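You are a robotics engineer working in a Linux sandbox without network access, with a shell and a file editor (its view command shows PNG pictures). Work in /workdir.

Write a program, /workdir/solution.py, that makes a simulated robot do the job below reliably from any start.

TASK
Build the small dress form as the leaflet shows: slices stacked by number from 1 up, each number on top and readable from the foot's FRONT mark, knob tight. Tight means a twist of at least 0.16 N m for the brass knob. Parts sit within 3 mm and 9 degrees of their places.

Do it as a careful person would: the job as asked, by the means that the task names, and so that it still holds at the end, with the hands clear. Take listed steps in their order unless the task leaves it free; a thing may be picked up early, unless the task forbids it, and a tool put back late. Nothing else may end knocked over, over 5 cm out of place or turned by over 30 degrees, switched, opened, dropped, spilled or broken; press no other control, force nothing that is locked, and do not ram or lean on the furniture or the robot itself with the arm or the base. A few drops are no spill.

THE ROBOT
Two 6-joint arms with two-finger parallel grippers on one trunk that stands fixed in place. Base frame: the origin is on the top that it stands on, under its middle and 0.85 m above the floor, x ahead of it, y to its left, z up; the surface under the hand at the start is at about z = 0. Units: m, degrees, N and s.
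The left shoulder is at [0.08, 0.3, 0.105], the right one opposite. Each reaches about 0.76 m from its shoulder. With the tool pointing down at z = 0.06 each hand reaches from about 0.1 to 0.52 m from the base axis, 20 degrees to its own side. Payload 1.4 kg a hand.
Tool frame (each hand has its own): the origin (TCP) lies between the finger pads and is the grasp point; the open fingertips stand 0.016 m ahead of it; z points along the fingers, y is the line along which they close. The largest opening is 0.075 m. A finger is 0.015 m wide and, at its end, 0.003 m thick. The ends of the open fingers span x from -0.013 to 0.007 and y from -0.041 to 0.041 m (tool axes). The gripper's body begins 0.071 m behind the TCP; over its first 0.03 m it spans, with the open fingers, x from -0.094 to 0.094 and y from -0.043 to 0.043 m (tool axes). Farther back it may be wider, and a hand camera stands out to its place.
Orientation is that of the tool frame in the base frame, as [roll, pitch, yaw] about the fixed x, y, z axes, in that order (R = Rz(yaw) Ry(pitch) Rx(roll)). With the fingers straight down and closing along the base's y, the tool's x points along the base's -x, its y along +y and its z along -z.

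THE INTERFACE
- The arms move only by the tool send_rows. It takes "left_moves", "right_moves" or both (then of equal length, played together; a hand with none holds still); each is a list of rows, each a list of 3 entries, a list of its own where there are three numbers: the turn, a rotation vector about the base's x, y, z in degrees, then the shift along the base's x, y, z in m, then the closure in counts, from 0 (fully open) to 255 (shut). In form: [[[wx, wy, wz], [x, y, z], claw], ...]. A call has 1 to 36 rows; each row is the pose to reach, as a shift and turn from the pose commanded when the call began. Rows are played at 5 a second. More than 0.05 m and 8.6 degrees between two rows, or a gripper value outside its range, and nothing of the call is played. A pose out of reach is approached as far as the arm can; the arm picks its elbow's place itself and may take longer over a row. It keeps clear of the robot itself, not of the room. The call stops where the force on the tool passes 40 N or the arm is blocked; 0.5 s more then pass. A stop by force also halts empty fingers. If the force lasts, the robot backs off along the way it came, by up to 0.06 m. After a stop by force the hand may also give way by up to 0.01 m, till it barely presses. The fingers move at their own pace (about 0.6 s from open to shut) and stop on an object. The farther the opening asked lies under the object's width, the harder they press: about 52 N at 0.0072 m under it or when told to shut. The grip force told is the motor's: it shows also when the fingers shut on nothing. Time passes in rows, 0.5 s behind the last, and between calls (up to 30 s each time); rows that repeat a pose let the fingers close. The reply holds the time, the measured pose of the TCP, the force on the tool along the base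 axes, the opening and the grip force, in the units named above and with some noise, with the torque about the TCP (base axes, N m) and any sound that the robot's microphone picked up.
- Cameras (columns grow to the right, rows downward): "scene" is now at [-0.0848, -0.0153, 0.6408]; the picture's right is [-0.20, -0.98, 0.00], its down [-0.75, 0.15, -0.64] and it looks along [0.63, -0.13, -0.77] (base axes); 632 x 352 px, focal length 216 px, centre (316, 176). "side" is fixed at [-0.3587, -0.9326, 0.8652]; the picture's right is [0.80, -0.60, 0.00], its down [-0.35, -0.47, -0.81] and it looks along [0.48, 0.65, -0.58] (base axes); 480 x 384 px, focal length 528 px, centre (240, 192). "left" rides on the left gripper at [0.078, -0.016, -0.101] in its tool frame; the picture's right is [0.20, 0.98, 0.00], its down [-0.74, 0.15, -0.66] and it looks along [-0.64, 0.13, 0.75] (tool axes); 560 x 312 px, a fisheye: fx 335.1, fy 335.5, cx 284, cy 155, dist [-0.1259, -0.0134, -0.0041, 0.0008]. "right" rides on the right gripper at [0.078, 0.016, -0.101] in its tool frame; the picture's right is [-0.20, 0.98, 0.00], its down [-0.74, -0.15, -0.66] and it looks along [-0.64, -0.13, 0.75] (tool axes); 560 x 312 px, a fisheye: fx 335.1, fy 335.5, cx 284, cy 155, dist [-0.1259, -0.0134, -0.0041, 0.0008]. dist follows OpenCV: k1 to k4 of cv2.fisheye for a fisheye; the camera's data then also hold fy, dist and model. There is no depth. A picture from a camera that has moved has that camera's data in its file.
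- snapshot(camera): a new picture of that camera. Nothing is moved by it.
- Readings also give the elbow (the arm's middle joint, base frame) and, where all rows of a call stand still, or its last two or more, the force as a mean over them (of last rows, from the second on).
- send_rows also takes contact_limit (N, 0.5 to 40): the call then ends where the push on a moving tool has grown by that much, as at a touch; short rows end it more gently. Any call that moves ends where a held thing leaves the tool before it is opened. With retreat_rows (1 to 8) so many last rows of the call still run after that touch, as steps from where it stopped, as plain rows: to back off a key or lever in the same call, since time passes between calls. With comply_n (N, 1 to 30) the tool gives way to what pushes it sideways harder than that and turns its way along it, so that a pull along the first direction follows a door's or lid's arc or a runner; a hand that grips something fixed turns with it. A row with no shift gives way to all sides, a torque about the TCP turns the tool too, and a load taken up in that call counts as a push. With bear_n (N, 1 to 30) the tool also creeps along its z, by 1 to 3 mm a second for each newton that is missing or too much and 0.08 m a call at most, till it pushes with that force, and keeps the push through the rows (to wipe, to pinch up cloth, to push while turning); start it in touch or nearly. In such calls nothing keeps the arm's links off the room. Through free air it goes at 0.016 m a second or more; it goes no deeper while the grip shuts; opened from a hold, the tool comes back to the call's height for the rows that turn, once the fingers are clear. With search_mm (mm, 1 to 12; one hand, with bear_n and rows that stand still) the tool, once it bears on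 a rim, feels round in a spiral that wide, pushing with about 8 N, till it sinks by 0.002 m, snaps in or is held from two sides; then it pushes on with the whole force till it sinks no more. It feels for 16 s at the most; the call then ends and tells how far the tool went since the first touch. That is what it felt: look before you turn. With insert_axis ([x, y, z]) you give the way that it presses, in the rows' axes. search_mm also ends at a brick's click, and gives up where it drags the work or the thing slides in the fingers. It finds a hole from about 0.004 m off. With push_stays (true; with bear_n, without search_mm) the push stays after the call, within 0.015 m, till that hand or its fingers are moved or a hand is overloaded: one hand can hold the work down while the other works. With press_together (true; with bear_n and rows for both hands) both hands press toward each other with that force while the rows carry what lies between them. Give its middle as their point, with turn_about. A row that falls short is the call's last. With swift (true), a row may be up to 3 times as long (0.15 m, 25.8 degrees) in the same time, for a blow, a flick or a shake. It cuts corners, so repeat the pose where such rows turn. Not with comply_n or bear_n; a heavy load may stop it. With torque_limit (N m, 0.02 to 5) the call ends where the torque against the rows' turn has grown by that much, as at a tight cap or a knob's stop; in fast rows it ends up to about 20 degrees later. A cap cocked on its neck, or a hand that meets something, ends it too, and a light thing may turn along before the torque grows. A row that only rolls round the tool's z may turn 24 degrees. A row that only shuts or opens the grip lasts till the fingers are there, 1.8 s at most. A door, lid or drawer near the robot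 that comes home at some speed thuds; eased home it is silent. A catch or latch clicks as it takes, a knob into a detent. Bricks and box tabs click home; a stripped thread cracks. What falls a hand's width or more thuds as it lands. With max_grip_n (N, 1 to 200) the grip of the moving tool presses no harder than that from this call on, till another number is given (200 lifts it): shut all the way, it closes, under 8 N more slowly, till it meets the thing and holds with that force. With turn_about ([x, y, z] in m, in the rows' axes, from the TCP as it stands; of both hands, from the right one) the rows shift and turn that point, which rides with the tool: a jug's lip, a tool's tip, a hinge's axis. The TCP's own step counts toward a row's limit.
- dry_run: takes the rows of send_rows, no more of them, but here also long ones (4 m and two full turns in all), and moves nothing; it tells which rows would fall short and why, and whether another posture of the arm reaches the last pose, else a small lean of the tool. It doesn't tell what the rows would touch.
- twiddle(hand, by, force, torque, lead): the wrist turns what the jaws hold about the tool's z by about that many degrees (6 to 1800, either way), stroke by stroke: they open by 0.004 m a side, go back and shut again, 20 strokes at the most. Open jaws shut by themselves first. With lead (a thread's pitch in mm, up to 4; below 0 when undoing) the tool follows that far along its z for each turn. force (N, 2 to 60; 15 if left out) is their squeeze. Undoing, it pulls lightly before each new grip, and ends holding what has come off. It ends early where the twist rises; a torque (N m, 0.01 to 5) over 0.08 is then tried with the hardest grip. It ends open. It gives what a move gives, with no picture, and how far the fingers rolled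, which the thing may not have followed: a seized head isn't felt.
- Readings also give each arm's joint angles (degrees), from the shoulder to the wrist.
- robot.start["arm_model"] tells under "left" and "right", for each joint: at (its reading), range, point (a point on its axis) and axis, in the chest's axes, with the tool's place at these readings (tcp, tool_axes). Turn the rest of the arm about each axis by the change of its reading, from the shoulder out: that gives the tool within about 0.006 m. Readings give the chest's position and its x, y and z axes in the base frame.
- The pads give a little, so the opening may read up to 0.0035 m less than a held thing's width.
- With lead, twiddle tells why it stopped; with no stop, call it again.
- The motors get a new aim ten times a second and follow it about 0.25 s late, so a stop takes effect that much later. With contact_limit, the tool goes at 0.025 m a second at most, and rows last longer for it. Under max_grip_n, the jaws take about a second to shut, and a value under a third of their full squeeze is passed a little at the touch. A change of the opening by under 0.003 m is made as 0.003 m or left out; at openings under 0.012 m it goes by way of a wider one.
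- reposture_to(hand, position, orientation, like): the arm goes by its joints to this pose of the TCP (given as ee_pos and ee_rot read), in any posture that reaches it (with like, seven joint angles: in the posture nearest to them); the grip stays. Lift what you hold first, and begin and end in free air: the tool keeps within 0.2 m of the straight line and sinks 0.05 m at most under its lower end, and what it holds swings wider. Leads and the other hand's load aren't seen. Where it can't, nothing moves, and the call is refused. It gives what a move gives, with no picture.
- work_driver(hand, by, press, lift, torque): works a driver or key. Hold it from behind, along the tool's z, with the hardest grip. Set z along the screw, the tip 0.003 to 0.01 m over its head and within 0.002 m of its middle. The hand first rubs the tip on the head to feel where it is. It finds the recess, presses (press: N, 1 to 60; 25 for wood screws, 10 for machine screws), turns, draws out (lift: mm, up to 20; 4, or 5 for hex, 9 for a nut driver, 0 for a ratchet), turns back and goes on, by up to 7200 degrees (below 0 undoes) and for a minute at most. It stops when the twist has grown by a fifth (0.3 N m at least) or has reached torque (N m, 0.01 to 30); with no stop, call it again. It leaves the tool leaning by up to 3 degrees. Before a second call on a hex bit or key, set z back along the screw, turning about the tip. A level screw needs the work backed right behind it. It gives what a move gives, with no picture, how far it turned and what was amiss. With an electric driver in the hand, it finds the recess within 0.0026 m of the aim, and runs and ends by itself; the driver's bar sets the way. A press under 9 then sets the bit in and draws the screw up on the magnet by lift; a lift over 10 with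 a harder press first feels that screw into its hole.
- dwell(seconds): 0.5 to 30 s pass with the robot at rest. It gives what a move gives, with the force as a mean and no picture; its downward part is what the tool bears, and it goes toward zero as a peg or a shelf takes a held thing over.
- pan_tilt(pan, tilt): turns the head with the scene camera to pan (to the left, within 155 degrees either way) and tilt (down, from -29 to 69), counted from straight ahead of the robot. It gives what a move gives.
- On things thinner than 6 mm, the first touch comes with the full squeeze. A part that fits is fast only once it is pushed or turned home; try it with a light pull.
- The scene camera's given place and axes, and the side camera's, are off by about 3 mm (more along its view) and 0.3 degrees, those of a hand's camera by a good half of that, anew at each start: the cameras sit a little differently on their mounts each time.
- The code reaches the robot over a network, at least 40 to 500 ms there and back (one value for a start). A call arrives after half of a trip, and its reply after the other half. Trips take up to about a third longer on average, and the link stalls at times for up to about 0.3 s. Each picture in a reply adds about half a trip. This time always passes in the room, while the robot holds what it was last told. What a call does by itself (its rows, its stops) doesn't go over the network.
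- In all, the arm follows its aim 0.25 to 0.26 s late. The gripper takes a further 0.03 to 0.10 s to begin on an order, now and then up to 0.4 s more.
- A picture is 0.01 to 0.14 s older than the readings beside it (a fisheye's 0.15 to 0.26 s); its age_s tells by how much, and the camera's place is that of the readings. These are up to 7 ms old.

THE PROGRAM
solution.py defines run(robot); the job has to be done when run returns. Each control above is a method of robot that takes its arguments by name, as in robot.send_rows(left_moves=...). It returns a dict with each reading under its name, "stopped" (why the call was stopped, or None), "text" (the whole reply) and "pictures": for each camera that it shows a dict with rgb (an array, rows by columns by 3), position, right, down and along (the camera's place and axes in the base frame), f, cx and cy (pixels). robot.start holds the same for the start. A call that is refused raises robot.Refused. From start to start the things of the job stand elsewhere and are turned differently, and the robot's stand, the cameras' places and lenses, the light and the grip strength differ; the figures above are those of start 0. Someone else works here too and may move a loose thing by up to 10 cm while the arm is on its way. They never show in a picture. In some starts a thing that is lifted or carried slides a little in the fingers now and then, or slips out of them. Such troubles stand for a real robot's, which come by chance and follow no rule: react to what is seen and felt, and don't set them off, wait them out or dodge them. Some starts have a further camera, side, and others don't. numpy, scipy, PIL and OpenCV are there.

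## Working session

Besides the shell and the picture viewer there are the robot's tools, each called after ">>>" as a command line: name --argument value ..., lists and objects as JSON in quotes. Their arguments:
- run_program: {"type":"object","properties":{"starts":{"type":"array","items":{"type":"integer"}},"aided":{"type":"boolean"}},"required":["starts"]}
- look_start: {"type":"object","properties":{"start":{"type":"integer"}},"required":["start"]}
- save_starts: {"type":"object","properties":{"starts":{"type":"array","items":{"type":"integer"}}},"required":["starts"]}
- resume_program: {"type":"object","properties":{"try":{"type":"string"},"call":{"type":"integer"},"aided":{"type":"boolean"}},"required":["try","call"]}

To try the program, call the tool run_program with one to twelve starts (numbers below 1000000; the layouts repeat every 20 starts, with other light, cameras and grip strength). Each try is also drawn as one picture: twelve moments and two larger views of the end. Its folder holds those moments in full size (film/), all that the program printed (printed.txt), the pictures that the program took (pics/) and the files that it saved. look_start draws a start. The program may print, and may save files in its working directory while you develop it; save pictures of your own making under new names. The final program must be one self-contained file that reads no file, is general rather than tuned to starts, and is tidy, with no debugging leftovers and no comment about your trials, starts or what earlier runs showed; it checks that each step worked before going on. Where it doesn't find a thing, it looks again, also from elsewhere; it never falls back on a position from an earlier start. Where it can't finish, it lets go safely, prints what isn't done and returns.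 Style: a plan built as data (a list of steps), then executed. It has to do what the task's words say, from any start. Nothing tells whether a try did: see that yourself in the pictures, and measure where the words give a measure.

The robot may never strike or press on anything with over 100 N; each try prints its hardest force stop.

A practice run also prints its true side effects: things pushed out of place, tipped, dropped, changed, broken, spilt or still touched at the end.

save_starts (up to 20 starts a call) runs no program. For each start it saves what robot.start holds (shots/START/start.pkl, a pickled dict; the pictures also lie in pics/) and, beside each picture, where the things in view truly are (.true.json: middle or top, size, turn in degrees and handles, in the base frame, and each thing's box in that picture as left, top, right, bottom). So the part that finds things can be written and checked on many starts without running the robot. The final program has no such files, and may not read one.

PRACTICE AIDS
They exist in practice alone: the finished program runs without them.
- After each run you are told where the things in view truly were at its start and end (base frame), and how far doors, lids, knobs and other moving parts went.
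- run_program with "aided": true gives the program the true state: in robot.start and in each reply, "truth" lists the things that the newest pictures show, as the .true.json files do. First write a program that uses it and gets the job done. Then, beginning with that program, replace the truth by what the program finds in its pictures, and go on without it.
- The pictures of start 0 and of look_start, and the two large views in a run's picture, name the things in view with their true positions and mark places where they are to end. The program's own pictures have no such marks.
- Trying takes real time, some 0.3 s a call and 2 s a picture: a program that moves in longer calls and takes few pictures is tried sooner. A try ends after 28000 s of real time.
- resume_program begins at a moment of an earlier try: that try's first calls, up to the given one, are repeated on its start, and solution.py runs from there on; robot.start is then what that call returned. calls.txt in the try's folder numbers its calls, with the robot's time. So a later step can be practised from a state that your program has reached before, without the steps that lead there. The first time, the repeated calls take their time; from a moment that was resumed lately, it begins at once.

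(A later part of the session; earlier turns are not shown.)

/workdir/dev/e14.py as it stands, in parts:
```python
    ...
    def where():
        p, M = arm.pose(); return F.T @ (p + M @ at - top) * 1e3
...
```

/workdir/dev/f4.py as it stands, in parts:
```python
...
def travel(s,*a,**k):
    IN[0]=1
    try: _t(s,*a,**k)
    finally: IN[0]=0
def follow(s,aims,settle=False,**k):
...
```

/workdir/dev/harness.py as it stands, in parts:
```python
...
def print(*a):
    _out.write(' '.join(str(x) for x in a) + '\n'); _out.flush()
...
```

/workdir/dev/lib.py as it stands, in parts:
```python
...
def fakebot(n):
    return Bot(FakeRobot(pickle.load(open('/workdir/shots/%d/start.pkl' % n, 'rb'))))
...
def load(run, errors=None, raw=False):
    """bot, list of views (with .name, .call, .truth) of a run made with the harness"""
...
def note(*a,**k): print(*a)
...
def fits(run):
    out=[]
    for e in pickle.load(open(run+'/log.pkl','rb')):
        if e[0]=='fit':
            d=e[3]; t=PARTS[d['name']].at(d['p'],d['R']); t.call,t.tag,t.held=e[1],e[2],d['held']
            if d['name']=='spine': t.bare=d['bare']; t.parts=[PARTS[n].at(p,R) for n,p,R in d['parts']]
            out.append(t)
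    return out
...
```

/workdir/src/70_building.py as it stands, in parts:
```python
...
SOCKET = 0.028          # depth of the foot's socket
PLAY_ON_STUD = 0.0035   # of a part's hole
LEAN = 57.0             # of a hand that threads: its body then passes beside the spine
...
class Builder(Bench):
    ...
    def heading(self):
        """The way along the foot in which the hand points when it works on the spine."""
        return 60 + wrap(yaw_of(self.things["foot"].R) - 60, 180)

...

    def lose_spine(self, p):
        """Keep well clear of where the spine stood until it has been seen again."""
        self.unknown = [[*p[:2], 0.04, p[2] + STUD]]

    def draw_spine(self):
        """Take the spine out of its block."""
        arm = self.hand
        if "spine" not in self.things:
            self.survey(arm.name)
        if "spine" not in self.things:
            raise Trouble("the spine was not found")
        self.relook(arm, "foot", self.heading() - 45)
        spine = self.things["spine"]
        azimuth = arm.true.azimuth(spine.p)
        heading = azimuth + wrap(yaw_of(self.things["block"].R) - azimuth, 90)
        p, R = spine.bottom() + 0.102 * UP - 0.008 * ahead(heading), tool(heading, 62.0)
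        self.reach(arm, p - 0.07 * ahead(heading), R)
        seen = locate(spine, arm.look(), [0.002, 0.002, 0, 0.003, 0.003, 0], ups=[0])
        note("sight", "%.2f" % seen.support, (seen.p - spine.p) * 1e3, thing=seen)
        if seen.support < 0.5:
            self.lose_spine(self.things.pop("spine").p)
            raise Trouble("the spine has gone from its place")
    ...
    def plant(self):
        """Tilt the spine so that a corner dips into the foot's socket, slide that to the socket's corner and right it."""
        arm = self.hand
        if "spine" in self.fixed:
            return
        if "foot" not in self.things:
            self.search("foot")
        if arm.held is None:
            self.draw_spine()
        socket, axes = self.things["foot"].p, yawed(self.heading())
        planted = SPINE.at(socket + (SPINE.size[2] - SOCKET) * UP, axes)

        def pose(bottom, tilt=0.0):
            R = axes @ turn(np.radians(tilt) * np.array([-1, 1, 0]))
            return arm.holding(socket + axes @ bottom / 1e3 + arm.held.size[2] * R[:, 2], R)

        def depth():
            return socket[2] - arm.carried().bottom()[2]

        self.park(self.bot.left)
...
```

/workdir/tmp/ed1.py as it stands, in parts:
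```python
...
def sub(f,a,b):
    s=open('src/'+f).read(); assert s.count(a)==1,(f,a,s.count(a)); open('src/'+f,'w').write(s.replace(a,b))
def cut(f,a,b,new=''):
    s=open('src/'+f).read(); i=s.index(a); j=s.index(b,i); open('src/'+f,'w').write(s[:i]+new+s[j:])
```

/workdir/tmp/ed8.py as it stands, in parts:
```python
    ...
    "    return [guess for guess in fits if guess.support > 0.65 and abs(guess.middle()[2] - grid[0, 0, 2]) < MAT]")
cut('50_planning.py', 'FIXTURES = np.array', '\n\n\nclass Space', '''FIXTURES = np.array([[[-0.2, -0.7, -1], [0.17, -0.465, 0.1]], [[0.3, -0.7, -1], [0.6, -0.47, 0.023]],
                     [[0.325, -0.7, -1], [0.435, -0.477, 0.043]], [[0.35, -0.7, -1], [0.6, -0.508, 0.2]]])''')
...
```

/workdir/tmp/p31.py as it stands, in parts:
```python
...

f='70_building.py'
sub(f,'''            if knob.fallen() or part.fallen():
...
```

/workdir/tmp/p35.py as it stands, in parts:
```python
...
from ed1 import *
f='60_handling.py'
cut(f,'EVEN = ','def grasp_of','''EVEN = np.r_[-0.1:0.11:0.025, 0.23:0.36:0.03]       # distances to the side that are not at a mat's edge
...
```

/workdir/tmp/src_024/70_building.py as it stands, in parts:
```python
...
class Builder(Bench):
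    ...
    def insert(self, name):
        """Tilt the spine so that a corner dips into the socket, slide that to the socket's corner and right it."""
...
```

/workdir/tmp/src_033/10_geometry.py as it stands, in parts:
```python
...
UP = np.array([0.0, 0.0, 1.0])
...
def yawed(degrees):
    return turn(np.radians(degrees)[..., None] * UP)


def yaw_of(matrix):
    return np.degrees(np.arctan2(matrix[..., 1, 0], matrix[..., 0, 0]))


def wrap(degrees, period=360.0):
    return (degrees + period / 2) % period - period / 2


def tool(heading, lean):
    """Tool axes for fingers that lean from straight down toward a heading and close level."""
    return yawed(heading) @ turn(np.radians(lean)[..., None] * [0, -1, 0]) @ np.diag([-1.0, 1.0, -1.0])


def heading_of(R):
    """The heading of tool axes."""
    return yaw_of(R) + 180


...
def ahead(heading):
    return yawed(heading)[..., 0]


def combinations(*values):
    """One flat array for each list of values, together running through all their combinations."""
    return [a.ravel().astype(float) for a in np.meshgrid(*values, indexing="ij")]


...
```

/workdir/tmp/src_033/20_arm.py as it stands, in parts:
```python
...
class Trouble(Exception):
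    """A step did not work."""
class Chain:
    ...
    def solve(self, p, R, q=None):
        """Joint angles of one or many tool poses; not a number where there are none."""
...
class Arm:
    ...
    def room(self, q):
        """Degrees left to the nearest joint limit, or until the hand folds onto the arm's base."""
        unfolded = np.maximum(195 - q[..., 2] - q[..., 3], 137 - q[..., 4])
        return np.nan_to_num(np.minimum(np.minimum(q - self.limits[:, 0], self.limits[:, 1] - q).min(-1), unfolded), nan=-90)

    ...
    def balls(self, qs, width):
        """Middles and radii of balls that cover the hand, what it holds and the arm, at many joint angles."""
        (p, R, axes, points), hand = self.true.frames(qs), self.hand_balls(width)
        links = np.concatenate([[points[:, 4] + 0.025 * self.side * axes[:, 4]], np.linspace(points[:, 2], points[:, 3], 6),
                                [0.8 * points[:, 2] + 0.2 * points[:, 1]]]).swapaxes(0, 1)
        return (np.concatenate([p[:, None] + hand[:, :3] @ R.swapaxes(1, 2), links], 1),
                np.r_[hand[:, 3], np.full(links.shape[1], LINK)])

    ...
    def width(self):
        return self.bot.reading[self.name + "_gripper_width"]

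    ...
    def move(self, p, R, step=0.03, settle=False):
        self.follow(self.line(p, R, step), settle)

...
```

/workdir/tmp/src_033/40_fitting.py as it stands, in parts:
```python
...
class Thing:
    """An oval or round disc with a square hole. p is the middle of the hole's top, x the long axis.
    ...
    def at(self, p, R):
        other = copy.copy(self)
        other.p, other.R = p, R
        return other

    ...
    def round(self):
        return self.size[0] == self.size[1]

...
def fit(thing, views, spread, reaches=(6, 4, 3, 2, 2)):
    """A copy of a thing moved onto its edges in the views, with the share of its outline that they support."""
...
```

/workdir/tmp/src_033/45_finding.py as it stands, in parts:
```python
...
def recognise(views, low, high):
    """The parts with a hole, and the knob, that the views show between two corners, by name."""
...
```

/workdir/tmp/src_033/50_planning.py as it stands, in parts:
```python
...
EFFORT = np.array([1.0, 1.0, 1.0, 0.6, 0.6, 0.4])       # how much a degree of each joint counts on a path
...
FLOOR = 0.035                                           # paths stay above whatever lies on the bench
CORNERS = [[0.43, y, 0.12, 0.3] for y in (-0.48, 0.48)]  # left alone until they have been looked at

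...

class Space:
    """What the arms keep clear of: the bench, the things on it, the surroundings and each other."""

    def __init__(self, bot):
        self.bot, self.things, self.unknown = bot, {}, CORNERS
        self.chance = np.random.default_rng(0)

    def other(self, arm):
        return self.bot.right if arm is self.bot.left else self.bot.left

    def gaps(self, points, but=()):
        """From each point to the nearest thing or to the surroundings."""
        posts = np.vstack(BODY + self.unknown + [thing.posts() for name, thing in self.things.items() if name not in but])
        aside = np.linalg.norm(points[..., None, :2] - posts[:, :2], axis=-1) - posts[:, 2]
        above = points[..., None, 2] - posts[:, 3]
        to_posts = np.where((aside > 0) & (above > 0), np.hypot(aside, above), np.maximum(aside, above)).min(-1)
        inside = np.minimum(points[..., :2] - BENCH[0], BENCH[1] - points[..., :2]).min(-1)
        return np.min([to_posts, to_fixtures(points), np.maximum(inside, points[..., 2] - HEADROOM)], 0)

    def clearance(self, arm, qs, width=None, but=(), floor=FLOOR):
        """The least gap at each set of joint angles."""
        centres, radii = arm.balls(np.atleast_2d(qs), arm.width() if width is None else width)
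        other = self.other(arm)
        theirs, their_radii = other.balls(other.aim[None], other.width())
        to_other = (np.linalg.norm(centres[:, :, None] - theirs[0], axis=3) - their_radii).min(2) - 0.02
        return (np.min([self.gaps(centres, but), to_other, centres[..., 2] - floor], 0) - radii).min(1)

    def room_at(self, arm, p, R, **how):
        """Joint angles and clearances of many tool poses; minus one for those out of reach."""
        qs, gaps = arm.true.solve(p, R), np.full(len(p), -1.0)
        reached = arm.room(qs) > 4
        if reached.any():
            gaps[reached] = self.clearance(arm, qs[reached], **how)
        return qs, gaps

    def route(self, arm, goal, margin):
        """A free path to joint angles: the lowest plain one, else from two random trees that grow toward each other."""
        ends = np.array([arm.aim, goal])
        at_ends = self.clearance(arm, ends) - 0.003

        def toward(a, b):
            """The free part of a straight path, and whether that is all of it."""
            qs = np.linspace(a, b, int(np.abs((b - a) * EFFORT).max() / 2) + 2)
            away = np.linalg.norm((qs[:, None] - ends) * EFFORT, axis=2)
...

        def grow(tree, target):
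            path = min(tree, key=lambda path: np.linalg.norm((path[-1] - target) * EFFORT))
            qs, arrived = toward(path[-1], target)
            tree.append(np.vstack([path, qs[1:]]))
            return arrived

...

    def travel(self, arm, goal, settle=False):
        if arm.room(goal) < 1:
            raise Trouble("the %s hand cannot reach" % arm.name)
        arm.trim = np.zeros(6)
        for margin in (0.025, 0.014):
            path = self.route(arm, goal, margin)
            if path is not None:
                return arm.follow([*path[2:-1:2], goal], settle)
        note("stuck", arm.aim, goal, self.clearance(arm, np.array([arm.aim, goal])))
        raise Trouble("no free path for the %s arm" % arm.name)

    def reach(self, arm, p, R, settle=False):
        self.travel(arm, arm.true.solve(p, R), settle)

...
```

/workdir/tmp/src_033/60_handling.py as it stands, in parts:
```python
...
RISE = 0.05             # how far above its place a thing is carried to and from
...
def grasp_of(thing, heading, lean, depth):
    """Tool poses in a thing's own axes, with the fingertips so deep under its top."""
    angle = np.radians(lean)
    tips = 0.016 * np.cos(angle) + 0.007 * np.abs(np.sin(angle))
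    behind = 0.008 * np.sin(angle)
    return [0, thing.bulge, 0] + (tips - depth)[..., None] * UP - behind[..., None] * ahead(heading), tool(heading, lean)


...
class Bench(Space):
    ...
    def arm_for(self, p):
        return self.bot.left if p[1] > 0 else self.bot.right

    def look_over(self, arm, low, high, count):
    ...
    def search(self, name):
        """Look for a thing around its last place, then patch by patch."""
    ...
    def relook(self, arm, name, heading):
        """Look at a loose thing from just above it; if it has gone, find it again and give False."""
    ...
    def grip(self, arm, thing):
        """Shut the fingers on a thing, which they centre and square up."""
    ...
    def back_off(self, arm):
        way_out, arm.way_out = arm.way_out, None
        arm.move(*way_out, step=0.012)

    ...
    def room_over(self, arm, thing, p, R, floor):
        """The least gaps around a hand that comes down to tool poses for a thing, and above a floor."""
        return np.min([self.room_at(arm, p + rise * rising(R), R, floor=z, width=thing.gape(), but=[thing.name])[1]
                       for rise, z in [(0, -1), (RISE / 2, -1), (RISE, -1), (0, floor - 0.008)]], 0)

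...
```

```bash
cd /workdir; cp -r src tmp/src_034; cat dev/ed1.py; cat > dev/f5.py <<'E'
import lib, sys
from lib import *
b,V=load('runs/030_start303'); W=[v for v in V if v.name=='right' and v.call<125]
foot=recognise(W[:19],[0.15,-0.15],[0.42,0.12])['foot']; print(foot.p*1e3,yaw_of(foot.R),foot.support)
for d in range(32,48):
    t=fit(Thing('b',[d/1e3,d/1e3,.018]).at(foot.p,foot.R),W,[.0003]*3+[0,0,0],(2,2)); print(d,'%.2f'%t.support,end='; ')
print()
b=fakebot(0); arm=b.right; print(arm.limits.T)
for yaw in (-130,-115,-102,-90,-78,-65):
    print('yaw',yaw)
    for x in np.arange(.22,.37,.02):
        row=[]
        for y in np.arange(.05,-.12,-.02):
            h=60+wrap(yaw-60,180); P=[];R=[]
            for z,lean,dh,back in [(.11,62,0,0),(.18,62,0,0),(.11,62,-8,.075),(.05,57,-15,0),(.05,57,-23,.075),(.07,57,0,0),(.07,57,-8,.075),(.31,57,0,0),(.28,52,-40,0)]:
                P.append(np.r_[x,y,z]-(back+.008)*ahead(h)); R.append(tool(h+dh+0.,lean+0.))
            row.append(arm.room(arm.true.solve(np.array(P),np.array(R))).min())
        print('  %.2f'%x,np.round(row).astype(int))
E
python dev/f5.py
```

```text
import re
def sub(f,a,b):
    s=open('src/'+f).read(); assert s.count(a)==1,(f,a,s.count(a)); open('src/'+f,'w').write(s.replace(a,b))
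def cut(f,a,b,new=''):
    s=open('src/'+f).read(); i=s.index(a); j=s.index(b,i); open('src/'+f,'w').write(s[:i]+new+s[j:])Traceback (most recent call last):
  File "/workdir/dev/f5.py", line 4, in <module>
    foot=recognise(W[:19],[0.15,-0.15],[0.42,0.12])['foot']; print(foot.p*1e3,yaw_of(foot.R),foot.support)
         ~~~~~~~~~~~~~~~~~~~~~~~~~~~~~~~~~~~~~~~~~~^^^^^^^^
KeyError: 'foot'
```

```bash
cd /workdir; sed -n 40,190p src/45_finding.py; cat dev/harness.py dev/e17.py
```

```text
    ring = (radius >= inner) & (radius <= outer)
    return cv2.filter2D(image, -1, ring / ring.sum())


def peaks(scores, grids, least, most):
    """The points of level grids at which the scores peak, the highest first."""
    scores, grids = np.array(scores), np.array(grids)
    best = scores.max(0)
    i, j = np.nonzero((best == cv2.dilate(best, np.ones((9, 9)))) & (best > least))
    return grids[scores.argmax(0)[i, j], i, j][np.argsort(-best[i, j])[:most]]


def spots(views, low, high):
    """Places that look like a hole, dark in an even ring, and places that look like brass."""
    grids, holes, brass = [level_grid(low, high, PITCH, z) for z in np.arange(0.01, 0.06, 0.009)], [], []
    for grid in grids:
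        colour, seen = mosaic(views, grid)
        grey = colour.mean(2)
        around = ring_mean(grey, 0.0095, 0.012)
        uneven = np.sqrt(np.maximum(ring_mean(grey ** 2, 0.0095, 0.012) - around ** 2, 0))
        holes.append(seen * (around - uneven - ring_mean(grey, 0, 0.005)))
        brass.append(seen * ring_mean(colour @ np.float32([-0.5, 1.5, -1]), 0, 0.014))
    return peaks(holes, grids, 0.3, 45), peaks(brass[1:3], grids[1:3], 0.4, 3)


def best_views(views, point, count=8):
    quality = np.array([view.quality(point[None])[0] for view in views])
    return [views[i] for i in np.argsort(-quality)[:count] if quality[i] > 0]


def lettering(thing, views):
    """How much fine detail there is where the thing's lettering should be."""
    patch = level_grid(np.subtract(thing.mark, 0.008), np.add(thing.mark, 0.008), 0.001, -thing.boss)
    grey = mosaic(views, thing.p + patch @ thing.R.T)[0].mean(2)
    return (grey - cv2.blur(grey, (7, 7))).std()


def readable(thing, views):
    """A thing, turned end for end if its lettering is on the other side."""
    ways = [thing, thing.at(thing.p, thing.R @ QUARTERS[2])]
    return max(ways, key=lambda way: lettering(way, views)) if thing.mark else thing


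def support_of(thing, views):
    miss, contrast, _ = compare(thing, views, 3)
    return np.sum(np.exp(-0.25 * miss ** 2) * (contrast > 8)) / max(len(miss), 14)


def holes_at(views, places):
    """The square holes at places that are seen from well apart, each with the views that show it best."""
    holes = []
    for place in places:
        near = best_views(views, place)
        rays = unit(place - np.reshape([view.p for view in near], (-1, 3)))
        if np.min(rays @ rays.T, initial=1) < np.cos(np.radians(PARALLAX)):
            fits = [fit(Hole("hole", [HOLE] * 3).at(place, yawed(yaw)), near, ANY_WAY) for yaw in (0.0, 30.0, 60.0)]
            holes.append((max(fits, key=lambda hole: hole.support), near))
    return [(hole, near) for hole, near in holes if hole.support > 0.4]


def on_bench(thing):
    return -0.008 < thing.bottom()[2] < 0.036


def parts_around(hole, views):
    """The parts whose outlines best go with a hole, fitted. Rings may lean steeply."""
    axes = (yawed(yaw_of(hole.R)) if hole.tilt() < 9 else hole.R) @ QUARTERS
    guesses = [part.at(hole.p, R) for part in [FOOT] + STACK for R in axes[:4 if part.bulge else 2]]
    guesses = [guess for guess in guesses if on_bench(guess) and (guess.round() or guess.tilt() < 20)]
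    guesses.sort(key=lambda guess: -support_of(guess, views[:4]))
    spread = UPRIGHT if hole.tilt() < 4 else ANY_WAY
    return [fit(readable(guess, views), views, spread, (4, 3, 2, 2)) for guess in guesses[:4]]


def holed(part, hole, views):
    """The best fit around a hole of a part that lies on either face, at any slant."""
    fits = [fit(part.at(hole.p, R), views[:3], ANY_WAY, (9, 6, 4, 3, 2, 2)) for R in hole.R @ QUARTERS]
    return max((judged(guess, views[:3]) for guess in fits), key=lambda guess: guess.support)


def standing_out(views, low, high, z):
    """Places at a height, a finger's width apart, near which the colour is uneven."""
    grid = level_grid(low, high, PITCH, z)
    colour, seen = mosaic(views, grid)
    contrast = np.linalg.norm(cv2.GaussianBlur(colour, None, 2) - cv2.GaussianBlur(colour, None, 7), axis=2)
    return grid[::7, ::7][cv2.dilate(seen * contrast, np.ones((7, 7)))[::7, ::7] > 0.07]


def tumbled(part, views, spot):
    """The best fit around a spot of a part that lies on its side or, if it is the knob, on its head."""
    ways = [*yawed(np.arange(0, 180, 30.0)) @ turn([np.pi / 2, 0, 0])]
    if part.name == "knob":
        ways += [QUARTERS[2] @ R for R in ways] + [turn([np.pi, 0, 0])]
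    spot, views = np.r_[spot[:2], MAT / 2 + part.size[1] / 2], best_views(views, spot, 3)
    fits = [fit(part.at(spot - R @ part.middle(), R), views, [0.01, 0.01, 0.003, 0.02, 0.02, 0.3], (11, 7, 4, 2)) for R in ways]
    return judged(max(fits, key=lambda guess: guess.support), views)


def judged(thing, views):
    """A thing with the support that it has in one view at a time, where errors of calibration do not count."""
    supports = [fit(thing, [view], [0.0015] * 3 + [0.02] * 3, (3, 2)).support for view in views]
    thing.support = sum(supports) / max(len(views), 2)
    return thing


def recognise(views, low, high):
    """The parts with a hole, and the knob, that the views show between two corners, by name."""
    dark, brass = spots(views, low, high)
    fits = [part for hole, near in holes_at(views, dark) for part in parts_around(hole, near)]
    for spot in brass:
        fits += [fit(KNOB.at(spot * [1, 1, 0] + z * UP, np.eye(3)), best_views(views, spot), UPRIGHT, (8, 6, 4, 3, 2, 2))
                 for z in (0.024, 0.032)]
    found = {}
    for part in sorted(fits, key=lambda part: -part.support):
        taken = any(np.linalg.norm(part.p - other.p) < 0.015 for other in found.values())
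        if part.support > 0.5 and on_bench(part) and part.name not in found and not taken:
            found[part.name] = part
    return found


def rods(views, low, high):
    """Places between two corners where something stands that is even between two upright edges, from wherever it is seen."""
    grid, total, weights = level_grid(low, high, 0.003, 0.0), 0, 12
    axis = grid[..., None, :] + np.linspace(0.06, 0.16, 6)[:, None] * UP
    for view in views:
        across = unit(np.cross(axis - view.p, UP))
        colours = [view.sample(view.project(axis + aside * across).reshape(len(grid), -1, 2)).reshape(axis.shape)
                   for aside in (-0.011, -0.0035, 0.0035, 0.011)]
        left, within, right = np.sqrt(np.linalg.norm(np.diff(colours, axis=0), axis=-1))
        seen = view.sees(axis)
        total, weights = total + (seen * (np.minimum(left, right) - within)).sum(2), weights + seen.sum(2)
    return peaks([total / weights], [grid], 0, 4)


def find_spine(views, low, high):
    """The spine and its block, by name, if they stand between two corners. The block's wide faces tell how both are turned."""
    for place in rods(views, low, high):
        top = place + BLOCK.size[2] * UP
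        near = best_views(views, top, 5)
        fits = [fit(BLOCK.at(top + [x, y, 0], yawed(yaw)), near, [0.005, 0.005, 0.003, 0, 0, 0.2], (7, 4, 3, 2))
                for x, y, yaw in zip(*combinations(*[(0, -0.006, 0.006)] * 2, np.arange(0, 180, 20)))]
        fits.sort(key=lambda guess: -guess.support)
        block = max((judged(guess, near) for guess in fits[:10]), key=lambda guess: guess.support)
        spine = judged(SPINE.at(np.r_[block.p[:2], MAT + SPINE.size[2]], block.R), near)
        note("block", "%.2f %.2f" % (block.support, spine.support), block.p * 1e3, "%.1f" % yaw_of(block.R), len(near))
        if block.support > 0.73 and spine.support > 0.35:
            return {"spine": spine, "block": block}
    return {}


# ---- development harness (not part of the final program)
import pickle, time, traceback, os
np.set_printoptions(precision=2, suppress=True, linewidth=220)
_out = open('out.txt', 'w'); LOG = []; TRUTH = {}; COUNT = [0]
_print = print
def print(*a):
    _out.write(' '.join(str(x) for x in a) + '\n'); _out.flush()
_call = Bot.call
def _logged(self, control, **kw):
    r = _call(self, control, **kw); COUNT[0] += 1
    if 'truth' in r: TRUTH['now'] = r['truth']
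    if r.get('stopped'): print('   !! stop', COUNT[0], r['stopped'])
    for k in r:
        if k not in TRUTH['keys'] and k not in ('taken', 'truth', 'stops so far') and 'joints allow' not in k and 'mean force' not in k: print('   !! note', COUNT[0], k, ':', str(r[k])[:200])
    LOG.append(('call', COUNT[0], control, {k: v for k, v in r.items() if k not in ('pictures', 'text')}))
    if control == 'snapshot' and kw['camera'] in ('scene', 'side'):
        LOG.append(('fixed', COUNT[0], kw['camera'], {k: v for k, v in r['pictures'][kw['camera']].items() if k != 'rgb'}))
    return r
Bot.call = _logged
_look = Arm.look
def _looked(self, *a, **k):
    v = _look(self, *a, **k)
    LOG.append(('view', COUNT[0], self.name, dict(links=v.joints, width=self.width(), errors=self.errors.copy())))
    return v
Arm.look = _looked
def state(arm, tag=''):
    r = arm.bot.reading; p, R = arm.pose(); pa, Ra = arm.true.forward(arm.aim)
    print(tag, '#%d' % COUNT[0], 't', r['time'], arm.name, 'at', p * 1e3, 'err', (p - pa) * 1e3, np.degrees(rotvec(R @ Ra.T)), 'F', r[arm.name + '_force'], r[arm.name + '_moment'], 'w', r[arm.name + '_gripper_width'], r[arm.name + '_grasp_force'])
def truth(i, tag='', quiet=False):
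    t = TRUTH['now'][i]
    if not quiet: print('   truth', tag, t['name'], t['centre'], t['yaw'], t['tilt'])
    return np.array(t['centre']), t['yaw']
class _P(pickle.Pickler):
    def persistent_id(self, o):
        if isinstance(o, type) and globals().get(o.__name__) is o and o.__module__ == __name__: return o.__name__
class _U(pickle.Unpickler):
    def persistent_load(self, n): return globals()[n]
_follow = Arm.follow
def _followed(self, aims, settle=False, **k):
    _follow(self, aims, settle, **k)
    if settle: LOG.append(('settle', COUNT[0], self.name, dict(aim=self.aim, command=self.command, motors=self.motors(), joints=self.joints(), load=self.load)))
Arm.follow = _followed
def checkpoint(bot, extra=None):
    robot, bot.robot = bot.robot, None
    with open('state%04d.pkl' % COUNT[0], 'wb') as f: _P(f).dump((bot, extra, COUNT[0], LOG[0]))
    bot.robot = robot
    print('== checkpoint', COUNT[0])
def restore(robot, run, call):
    bot, extra, COUNT[0], LOG[0] = _U(open('/workdir/runs/%s/state%04d.pkl' % (run, call), 'rb')).load()
    TRUTH['keys'] = set(LOG[0][1])
    bot.robot = robot
    return bot, extra
def guarded(f):
    def run(robot):
        TRUTH['now'] = robot.start.get('truth'); TRUTH['keys'] = set(robot.start)
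        LOG.append(('start', {k: v for k, v in robot.start.items()}))
        try: f(robot)
        except Exception: print(traceback.format_exc())
        finally: pickle.dump(LOG, open('log.pkl', 'wb'))
    return run
CAL = {13: ([0,-0.22,0.31,3.5,-0.72,-4.53,-0.96,1.18,0.02,0.12,-0.21,0.01,17.8,-1.46,-6.51,0.1,-1.09], [0.01,0.5,-0.36,0.38,0.87,-0.13,-1.05,-0.33,-1.19,-0.04,-0.19,0.01,2.06,2.73,-2.28,0.1,-1.1]),
       10: ([0.01,0.37,-0.65,-1.56,1.43,0.68,1.78,-1.34,-3.52,0.11,-0.22,0.04,-7.27,-3.44,-2.74,0.1,-1.1], [0.01,0.36,-0.17,0.19,2.02,0.81,0.35,2.07,-4.16,0.04,-0.19,-0.07,1.99,5.3,-2.24,0.1,-1.1])}
def calibrated(robot):
    b = Bot(robot); n = 13 if robot.start['truth'][0]['yaw'] == -84 else 10
    for a, e in zip((b.left, b.right), CAL[n]): a.correct(np.array(e, float))
    return b
NAMES = ['foot', 'spine', 'column', 'hem'] + ['slice %d' % i for i in range(1, 13)]
def note(*a, thing=None, held=None):
    print('#%d' % COUNT[0], *a)
    t = thing if thing is not None else held
    if t is not None: LOG.append(('fit', COUNT[0], a[0], dict(name=t.name, p=t.p, R=t.R, held=held is not None, bare=getattr(t, 'bare', 0), parts=[(x.name, x.p, x.R) for x in getattr(t, 'parts', ())])))
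def steps(b, B, first):
    for i, step in list(enumerate(PLAN))[first:]:
        for attempt in range(3):
            print('STEP', i, step, b.reading['time'])
            try:
                getattr(B, step[0])(*step[1:]); break
            except Trouble as trouble:
                print('TROUBLE #%d' % COUNT[0], trouble); b.call('snapshot', camera='scene'); checkpoint(b, (B, i)); B.recover()
        else:
            return print('GAVE UP')
        checkpoint(b, (B, i + 1))
    print('DONE', b.reading['time'])
@guarded
def run(robot):
    if RESUME:
        b, (B, i) = restore(robot, *RESUME)
    else:
        b = Bot(robot); B = Builder(b); i = 0
    steps(b, B, i)
```

```bash
cd /workdir; python - <<'E'
s=open('dev/f5.py').read()
s=s.replace("b,V=load('runs/030_start303'); W=[v for v in V if v.name=='right' and v.call<125]\nfoot=recognise(W[:19],[0.15,-0.15],[0.42,0.12])['foot']; print(foot.p*1e3,yaw_of(foot.R),foot.support)",
"b,V=load('runs/031_start408'); F=[t for t in fits('runs/031_start408') if t.name=='foot'][0]; W=[v for v in V if v.call==F.call]; foot=F; print(F.p*1e3,yaw_of(F.R),len(W))")
s=s.replace("[.0003]*3+[0,0,0],(2,2))","[.0003]*3+[0,0,0],(2,2))")
open('dev/f5.py','w').write(s)
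E
python dev/f5.py
```

```text
[270.68 -20.49  34.73] -88.49087132898585 1
32 0.23; 33 0.23; 34 0.23; 35 0.23; 36 0.23; 37 0.30; 38 0.48; 39 0.75; 40 0.80; 41 0.64; 42 0.41; 43 0.28; 44 0.25; 45 0.28; 46 0.29; 47 0.25; 
[[-148.  -88.    2.  -88.    2. -118.]
 [ 173.  118.  175.   88.  178.  118.]]
yaw -130
  0.22 [ 6  8  9 10 11 11  3  2  2]
  0.24 [10 12 13 15 14 13  9  9  9]
  0.26 [13 15 17 17 15 12 10  9  7]
  0.28 [16 18 20 18 15 12 10  8  7]
  0.30 [19 21 21 19 16 13 11  9  7]
  0.32 [21 23 23 20 17 14 12 10  8]
  0.34 [22 25 25 21 18 16 13 11 10]
  0.36 [23 26 27 23 20 18 16 14 12]
yaw -115
  0.22 [20 17 14 11  9  8  7  7  4]
  0.24 [20 17 14 11  9  8  7  6  6]
  0.26 [21 18 15 12 10  8  7  7  7]
  0.28 [22 19 16 13 11  9  8  7  7]
  0.30 [24 21 18 15 13 11 10  9  9]
  0.32 [26 23 20 17 15 13 12 11 11]
  0.34 [28 25 22 20 18 16 15 14 13]
  0.36 [31 28 25 23 21 19 18 17 16]
yaw -102
  0.22 [17 14 11  9  8  7  7  7  8]
  0.24 [18 15 13 11  9  8  8  8  9]
  0.26 [20 17 14 12 11 10 10 10 11]
  0.28 [22 19 17 15 13 12 12 12 13]
  0.30 [24 22 19 17 16 15 14 14 15]
  0.32 [27 25 22 20 19 18 17 17 17]
  0.34 [30 28 25 24 22 21 21 20 16]
  0.36 [33 31 29 27 26 25 23 19 15]
yaw -90
  0.22 [18 15 13 12 11 11 11 12  6]
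  0.24 [20 18 16 14 13 13 13 12  5]
  0.26 [23 20 18 17 16 16 16 10  4]
  0.28 [26 23 22 20 19 18 14  9  2]
  0.30 [29 27 25 24 20 17 12  7  1]
  0.32 [27 26 24 21 18 15 10  5 -1]
  0.34 [24 23 21 19 16 12  8  3 -2]
  0.36 [21 20 18 16 13  9  5  0 -5]
yaw -78
  0.22 [ 23  21  19  18  15  10   4  -3 -11]
  0.24 [ 24  22  19  16  12   7   1  -6 -13]
  0.26 [ 22  19  17  13   9   4  -2  -8 -15]
  0.28 [ 18  16  14  10   6   1  -4 -11 -17]
  0.30 [ 15  13  10   7   3  -2  -8 -14 -20]
  0.32 [ 10   8   6   3  -1  -6 -11 -17 -23]
  0.34 [  3   2   0  -3  -6 -11 -16 -21 -27]
  0.36 [-90 -90  -9 -11 -14 -18 -23 -28 -34]
yaw -65
  0.22 [ 10   7   4   0  -5 -11 -17 -24 -30]
  0.24 [  5   3  -1  -5 -10 -15 -21 -27 -33]
  0.26 [  0  -2  -6 -10 -14 -19 -25 -30 -36]
  0.28 [ -7  -9 -12 -15 -19 -24 -29 -34 -39]
  0.30 [-90 -90 -21 -23 -27 -31 -35 -40 -44]
  0.32 [-90 -90 -90 -90 -90 -90 -90 -90 -90]
  0.34 [-90 -90 -90 -90 -90 -90 -90 -90 -90]
  0.36 [-90 -90 -90 -90 -90 -90 -90 -90 -90]
```

```bash
cd /workdir; cat > tmp/ed.py <<'E'
import sys; sys.path.insert(0,'dev')
from ed1 import *
P='50_planning.py'
sub(P,'''CORNERS = [[''','''TALL = 0.06                                             # things higher than this topple at a touch
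MARGINS = [[0.025, 0.05], [0.02, 0.038], [0.014, 0.025]]     # of a path to anything and to tall things, tried in turn
CORNERS = [[''')
sub(P,'''class Space:''','''def to_posts(points, posts):
    """From each point to the nearest of some upright cylinders (x, y, radius, top); negative inside one."""
    aside = np.linalg.norm(points[..., None, :2] - posts[:, :2], axis=-1) - posts[:, 2]
    above = points[..., None, 2] - posts[:, 3]
    return np.where((aside > 0) & (above > 0), np.hypot(aside, above), np.maximum(aside, above)).min(-1, initial=1)


class Space:''')
cut(P,'''        aside = np.linalg.norm(points[..., None, :2] - posts[:, :2], axis=-1) - posts[:, 2]
        above''','''        inside = np.minimum''')
sub(P,"np.min([to_posts, to_fixtures","np.min([to_posts(points, posts), to_fixtures")
sub(P,'''    def room_at(self''','''    def to_tall(self, arm, qs):
        """The least gap to a tall thing at each set of joint angles."""
        centres, radii = arm.balls(qs, arm.width())
        posts = np.vstack([np.zeros((0, 4))] + [thing.posts() for thing in self.things.values()])
        return (to_posts(centres, posts[posts[:, 3] > TALL]) - radii).min(1)

    def room_at(self''')
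cut(P,"    def route(self","        def grow(",'''    def route(self, arm, goal, margins):
        """A free path to joint angles: the lowest plain one, else from two random trees that grow toward each other.
        Each margin gives way only near an end of the path that lies within it."""
        def leeway(qs):
            return np.c_[self.clearance(arm, qs), self.to_tall(arm, qs)]

        ends = np.array([arm.aim, goal])
        at_ends = leeway(ends) - 0.003

        def toward(a, b):
            """The free part of a straight path, and whether that is all of it."""
            qs = np.linspace(a, b, int(np.abs((b - a) * EFFORT).max() / 2) + 2)
            away = np.linalg.norm((qs[:, None] - ends) * EFFORT, axis=2, keepdims=True)
            free = (leeway(qs) > np.minimum(margins, (at_ends + 0.0006 * away).min(1))).all(1)
            return qs[:None if free.all() else max(free.argmin(), 1)], free.all()

''')
cut(P,"    def travel(self",'        note("stuck"','''    def travel(self, arm, goal, settle=False):
        """Go to joint angles by a free path, at half speed past tall things so that the lagging joints cut no corners."""
        if arm.room(goal) < 1:
            raise Trouble("the %s hand cannot reach" % arm.name)
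        arm.trim = np.zeros(6)
        for margins in MARGINS:
            path = self.route(arm, goal, margins)
            if path is not None:
                stops = (np.arange(len(path)) % 2 == 0) | (self.to_tall(arm, path) < 0.06)
                return arm.follow([*path[1:-1][stops[1:-1]], goal], settle)
''')
H='60_handling.py'
sub(H,'''        return self.bot.left if p[1] > 0 else self.bot.right
''','''        """The arm on a point's side, unless its hand is full."""
        arm = self.bot.left if p[1] > 0 else self.bot.right
        return arm if arm.held is None else self.other(arm)
''')
B='70_building.py'
sub(B,'''PLAY_ON_STUD =''','''BOSS = 0.04             # width of the boss around it
WORK_PLACE = np.array([0.278, -0.028, 0.036])       # for the boss's top: here the right wrist has room for every step
WORK_YAW = -91.0        # of the foot in that place
LIFT = 0.025            # by which the hand rises to carry the foot
PLAY_ON_STUD =''')
sub(B,'''    def lose_spine(self''','''    def move_foot(self, arm, goal):
        """Take the foot by its boss and carry it, just off the bench, until it stands like goal."""
        foot = self.things["foot"]
        at, axes = grasp_of(foot, *combinations(np.arange(0, 360, 10), [15, 0, 30], [0.014]))
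        ends = [(end.p + at @ end.R.T, end.R @ axes) for end in (foot, goal)]
        gaps = np.min([self.room_over(arm, foot, p, R, 0) for p, R in ends], 0)
        best = np.argmax(np.minimum(gaps, 0.015))
        (p, R), (to, turned) = [(p[best], R[best]) for p, R in ends]
        note("move foot", arm.name, (goal.p - foot.p) * 1e3, "heading %.0f to %.0f" % (wrap(heading_of(R)), wrap(heading_of(turned))), "gap %.1f" % (gaps[best] * 1e3))
        arm.grip(BOSS + 0.022)
        self.reach(arm, p + RISE * UP, R)
        arm.way_out = p + RISE * UP, R
        arm.move(p, R, step=0.008, settle=True)
        if abs(arm.grip(0, rows=4) - BOSS) > 0.005:
            raise Trouble("the fingers missed the foot")
        arm.way_out = to + RISE * UP, turned
        for pose in ((p + LIFT * UP, R), (to + LIFT * UP, turned), (to, turned)):
            arm.move(*pose, step=0.005)
            note("   foot", (arm.pose()[0] - pose[0]) * 1e3, arm.width(), self.bot.reading[arm.name + "_force"])
        arm.grip(BOSS + 0.022)
        self.things["foot"] = goal
        self.back_off(arm)

    def place_foot(self, arm):
        """See that the foot stands in the work place, and set it there if it does not."""
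        if "foot" not in self.things:
            self.search("foot")
        for _ in range(6):
            if self.relook(arm, "foot", self.heading() - 45):
                foot = self.things["foot"]
                swing = wrap(WORK_YAW - yaw_of(foot.R), 180)
                if np.hypot(np.linalg.norm(foot.p - WORK_PLACE) / 0.025, swing / 12) < 1:
                    return
                self.move_foot(arm, foot.at(WORK_PLACE, yawed(yaw_of(foot.R) + swing)))
        raise Trouble("the foot could not be set in its place")

    def lose_spine(self''')
sub(B,'''        self.relook(arm, "foot", self.heading() - 45)
        spine = self.things["spine"]
        azimuth''','''        self.place_foot(arm)
        spine = self.things["spine"]
        azimuth''')
sub(B,'''        if "foot" not in self.things:
            self.search("foot")
        if arm.held is None:
            self.draw_spine()
''','''        if arm.held is None:
            self.draw_spine()
        else:
            self.place_foot(self.bot.left)
''')
E
python tmp/ed.py && diff -r tmp/src_034 src | head -150; (python dev/f4.py 1 12 tilted > tmp/a.txt 2>&1 &  python dev/f4.py 2 14 > tmp/b.txt 2>&1; wait); cat tmp/a.txt tmp/b.txt
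```

```text
diff -r tmp/src_034/50_planning.py src/50_planning.py
9a10,11
> TALL = 0.06                                             # things higher than this topple at a touch
> MARGINS = [[0.025, 0.05], [0.02, 0.038], [0.014, 0.025]]     # of a path to anything and to tall things, tried in turn
25a28,34
> def to_posts(points, posts):
>     """From each point to the nearest of some upright cylinders (x, y, radius, top); negative inside one."""
>     aside = np.linalg.norm(points[..., None, :2] - posts[:, :2], axis=-1) - posts[:, 2]
>     above = points[..., None, 2] - posts[:, 3]
>     return np.where((aside > 0) & (above > 0), np.hypot(aside, above), np.maximum(aside, above)).min(-1, initial=1)
> 
> 
39,41d47
<         aside = np.linalg.norm(points[..., None, :2] - posts[:, :2], axis=-1) - posts[:, 2]
<         above = points[..., None, 2] - posts[:, 3]
<         to_posts = np.where((aside > 0) & (above > 0), np.hypot(aside, above), np.maximum(aside, above)).min(-1)
43c49
<         return np.min([to_posts, to_fixtures(points), np.maximum(inside, points[..., 2] - HEADROOM)], 0)
---
>         return np.min([to_posts(points, posts), to_fixtures(points), np.maximum(inside, points[..., 2] - HEADROOM)], 0)
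52a59,64
>     def to_tall(self, arm, qs):
>         """The least gap to a tall thing at each set of joint angles."""
>         centres, radii = arm.balls(qs, arm.width())
>         posts = np.vstack([np.zeros((0, 4))] + [thing.posts() for thing in self.things.values()])
>         return (to_posts(centres, posts[posts[:, 3] > TALL]) - radii).min(1)
> 
61,62c73,78
<     def route(self, arm, goal, margin):
<         """A free path to joint angles: the lowest plain one, else from two random trees that grow toward each other."""
---
>     def route(self, arm, goal, margins):
>         """A free path to joint angles: the lowest plain one, else from two random trees that grow toward each other.
>         Each margin gives way only near an end of the path that lies within it."""
>         def leeway(qs):
>             return np.c_[self.clearance(arm, qs), self.to_tall(arm, qs)]
> 
64c80
<         at_ends = self.clearance(arm, ends) - 0.003
---
>         at_ends = leeway(ends) - 0.003
69,70c85,86
<             away = np.linalg.norm((qs[:, None] - ends) * EFFORT, axis=2)
<             free = self.clearance(arm, qs) > np.minimum(margin, (at_ends + 0.0006 * away).min(1))
---
>             away = np.linalg.norm((qs[:, None] - ends) * EFFORT, axis=2, keepdims=True)
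>             free = (leeway(qs) > np.minimum(margins, (at_ends + 0.0006 * away).min(1))).all(1)
103a120
>         """Go to joint angles by a free path, at half speed past tall things so that the lagging joints cut no corners."""
107,108c124,125
<         for margin in (0.025, 0.014):
<             path = self.route(arm, goal, margin)
---
>         for margins in MARGINS:
>             path = self.route(arm, goal, margins)
110c127,128
<                 return arm.follow([*path[2:-1:2], goal], settle)
---
>                 stops = (np.arange(len(path)) % 2 == 0) | (self.to_tall(arm, path) < 0.06)
>                 return arm.follow([*path[1:-1][stops[1:-1]], goal], settle)
diff -r tmp/src_034/60_handling.py src/60_handling.py
39c39,41
<         return self.bot.left if p[1] > 0 else self.bot.right
---
>         """The arm on a point's side, unless its hand is full."""
>         arm = self.bot.left if p[1] > 0 else self.bot.right
>         return arm if arm.held is None else self.other(arm)
diff -r tmp/src_034/70_building.py src/70_building.py
5a6,9
> BOSS = 0.04             # width of the boss around it
> WORK_PLACE = np.array([0.278, -0.028, 0.036])       # for the boss's top: here the right wrist has room for every step
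> WORK_YAW = -91.0        # of the foot in that place
> LIFT = 0.025            # by which the hand rises to carry the foot
39a44,79
>     def move_foot(self, arm, goal):
>         """Take the foot by its boss and carry it, just off the bench, until it stands like goal."""
>         foot = self.things["foot"]
>         at, axes = grasp_of(foot, *combinations(np.arange(0, 360, 10), [15, 0, 30], [0.014]))
>         ends = [(end.p + at @ end.R.T, end.R @ axes) for end in (foot, goal)]
>         gaps = np.min([self.room_over(arm, foot, p, R, 0) for p, R in ends], 0)
>         best = np.argmax(np.minimum(gaps, 0.015))
>         (p, R), (to, turned) = [(p[best], R[best]) for p, R in ends]
>         note("move foot", arm.name, (goal.p - foot.p) * 1e3, "heading %.0f to %.0f" % (wrap(heading_of(R)), wrap(heading_of(turned))), "gap %.1f" % (gaps[best] * 1e3))
>         arm.grip(BOSS + 0.022)
>         self.reach(arm, p + RISE * UP, R)
>         arm.way_out = p + RISE * UP, R
>         arm.move(p, R, step=0.008, settle=True)
>         if abs(arm.grip(0, rows=4) - BOSS) > 0.005:
>             raise Trouble("the fingers missed the foot")
>         arm.way_out = to + RISE * UP, turned
>         for pose in ((p + LIFT * UP, R), (to + LIFT * UP, turned), (to, turned)):
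>             arm.move(*pose, step=0.005)
>             note("   foot", (arm.pose()[0] - pose[0]) * 1e3, arm.width(), self.bot.reading[arm.name + "_force"])
>         arm.grip(BOSS + 0.022)
>         self.things["foot"] = goal
>         self.back_off(arm)
> 
>     def place_foot(self, arm):
>         """See that the foot stands in the work place, and set it there if it does not."""
>         if "foot" not in self.things:
>             self.search("foot")
>         for _ in range(6):
>             if self.relook(arm, "foot", self.heading() - 45):
>                 foot = self.things["foot"]
>                 swing = wrap(WORK_YAW - yaw_of(foot.R), 180)
>                 if np.hypot(np.linalg.norm(foot.p - WORK_PLACE) / 0.025, swing / 12) < 1:
>                     return
>                 self.move_foot(arm, foot.at(WORK_PLACE, yawed(yaw_of(foot.R) + swing)))
>         raise Trouble("the foot could not be set in its place")
> 
51c91
<         self.relook(arm, "foot", self.heading() - 45)
---
>         self.place_foot(arm)
105,106d144
<         if "foot" not in self.things:
<             self.search("foot")
108a147,148
>         else:
>             self.place_foot(self.bot.left)
gap 24.7 ends 24.7 rows 23 right ball 19 at 0.00 [209.15   7.59 141.87] (False, 0)
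gap 6.5 ends 6.5 rows 64 right ball 34 at 1.00 [274.07 -37.94 298.54] (True, 0)
gap 24.7 ends 24.7 rows 25 right ball 19 at 0.00 [209.15   7.59 141.87] (False, 1)
gap 6.5 ends 6.5 rows 64 right ball 34 at 1.00 [274.07 -37.94 298.54] (True, 1)
gap 6.5 ends 6.5 rows 64 right ball 34 at 1.00 [274.07 -37.94 298.54] (True, 2)
gap 24.8 ends 24.8 rows 26 right ball 19 at 0.00 [204.36  -2.34 141.87] (False, 3)
gap 6.5 ends 6.5 rows 64 right ball 34 at 1.00 [274.07 -37.94 298.54] (True, 3)
gap 6.5 ends 6.5 rows 64 right ball 34 at 1.00 [274.07 -37.94 298.54] (True, 4)
108 paths; with roomy ends: under 0/10/20/30 mm: [np.int64(0), np.int64(0), np.int64(0), np.int64(1)] of 92 rows 2879 fails 0 cpu 107
gap 19.4 ends 20.3 rows 30 left ball 10 at 0.90 [223.08   3.63 228.38] (False, 10)
gap 19.6 ends 20.3 rows 31 left ball 10 at 0.91 [221.14  -9.37 230.01] (False, 4)
gap 20.0 ends 20.5 rows 34 left ball 10 at 0.03 [217.47  -6.07 216.67] (False, 7)
gap 20.3 ends 20.5 rows 28 left ball 10 at 0.03 [217.57  -3.12 215.52] (False, 5)
gap 7.2 ends 7.3 rows 53 right ball 24 at 0.97 [213.97  -9.89 182.89] (True, 12)
gap 20.3 ends 20.4 rows 29 left ball 10 at 0.89 [221.37  -4.86 231.59] (False, 7)
gap 7.3 ends 7.4 rows 27 right ball 26 at 0.04 [221.92 -18.53 175.09] (False, 12)
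gap 20.4 ends 20.5 rows 38 left ball 10 at 0.01 [216.58  -5.94 215.04] (False, 6)
133 paths; with roomy ends: under 0/10/20/30 mm: [np.int64(0), np.int64(0), np.int64(0), np.int64(7)] of 87 rows 4042 fails 0 cpu 162
```

```bash
cd /workdir; ls; ls src dev | head -100; wc -l src/*.py solution.py
```

```text
dev
pics
runs
shots
solution.py
src
start0
tmp
dev:
a1.py
a2.py
a3.py
a4.py
a5.py
a6.py
a7.py
a8.py
b1.py
b2.py
b3.py
b4.py
b5.py
b6.py
b7.py
base0.py
base1.py
build.sh
c1.py
c2.py
c3.py
c4.py
c5.py
c6.py
c7.py
c8.py
c9.py
cam.py
cloud.py
collect.py
d1.py
d2.py
d3.py
d4.py
e10.py
e11.py
e12.py
e13.py
e14.py
e15.py
e16.py
e17.py
e18.py
e19.py
e20.py
e21.py
e27.py
e28.py
e29.py
e30.py
e31.py
ed1.py
f1.py
f2.py
f3.py
f4.py
f5.py
fake.py
fake2.py
final.py
fit2.py
fitmodel.py
harness.py
kin.py
kin0.py
lib.py
pairs.py
prep.py
r1.py
r2.py
r3.py
r4.py
replay.py
s1.py
s2.py
sfm.py
show.py
t1.py
t10.py
t11.py
t12.py
t13.py
t14.py
t15.py
t16.py
t17.py
t18.py
t19.py
t2.py
t20.py
t21.py
t22.py
t23.py
t24.py
t25.py
t26.py
t27.py
t28.py
t29.py
   131 src/10_geometry.py
   316 src/20_arm.py
   106 src/30_calibration.py
   281 src/40_fitting.py
   187 src/45_finding.py
   165 src/50_planning.py
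   359 src/60_handling.py
   475 src/70_building.py
    37 src/80_plan.py
  1960 solution.py
  4017 total
```

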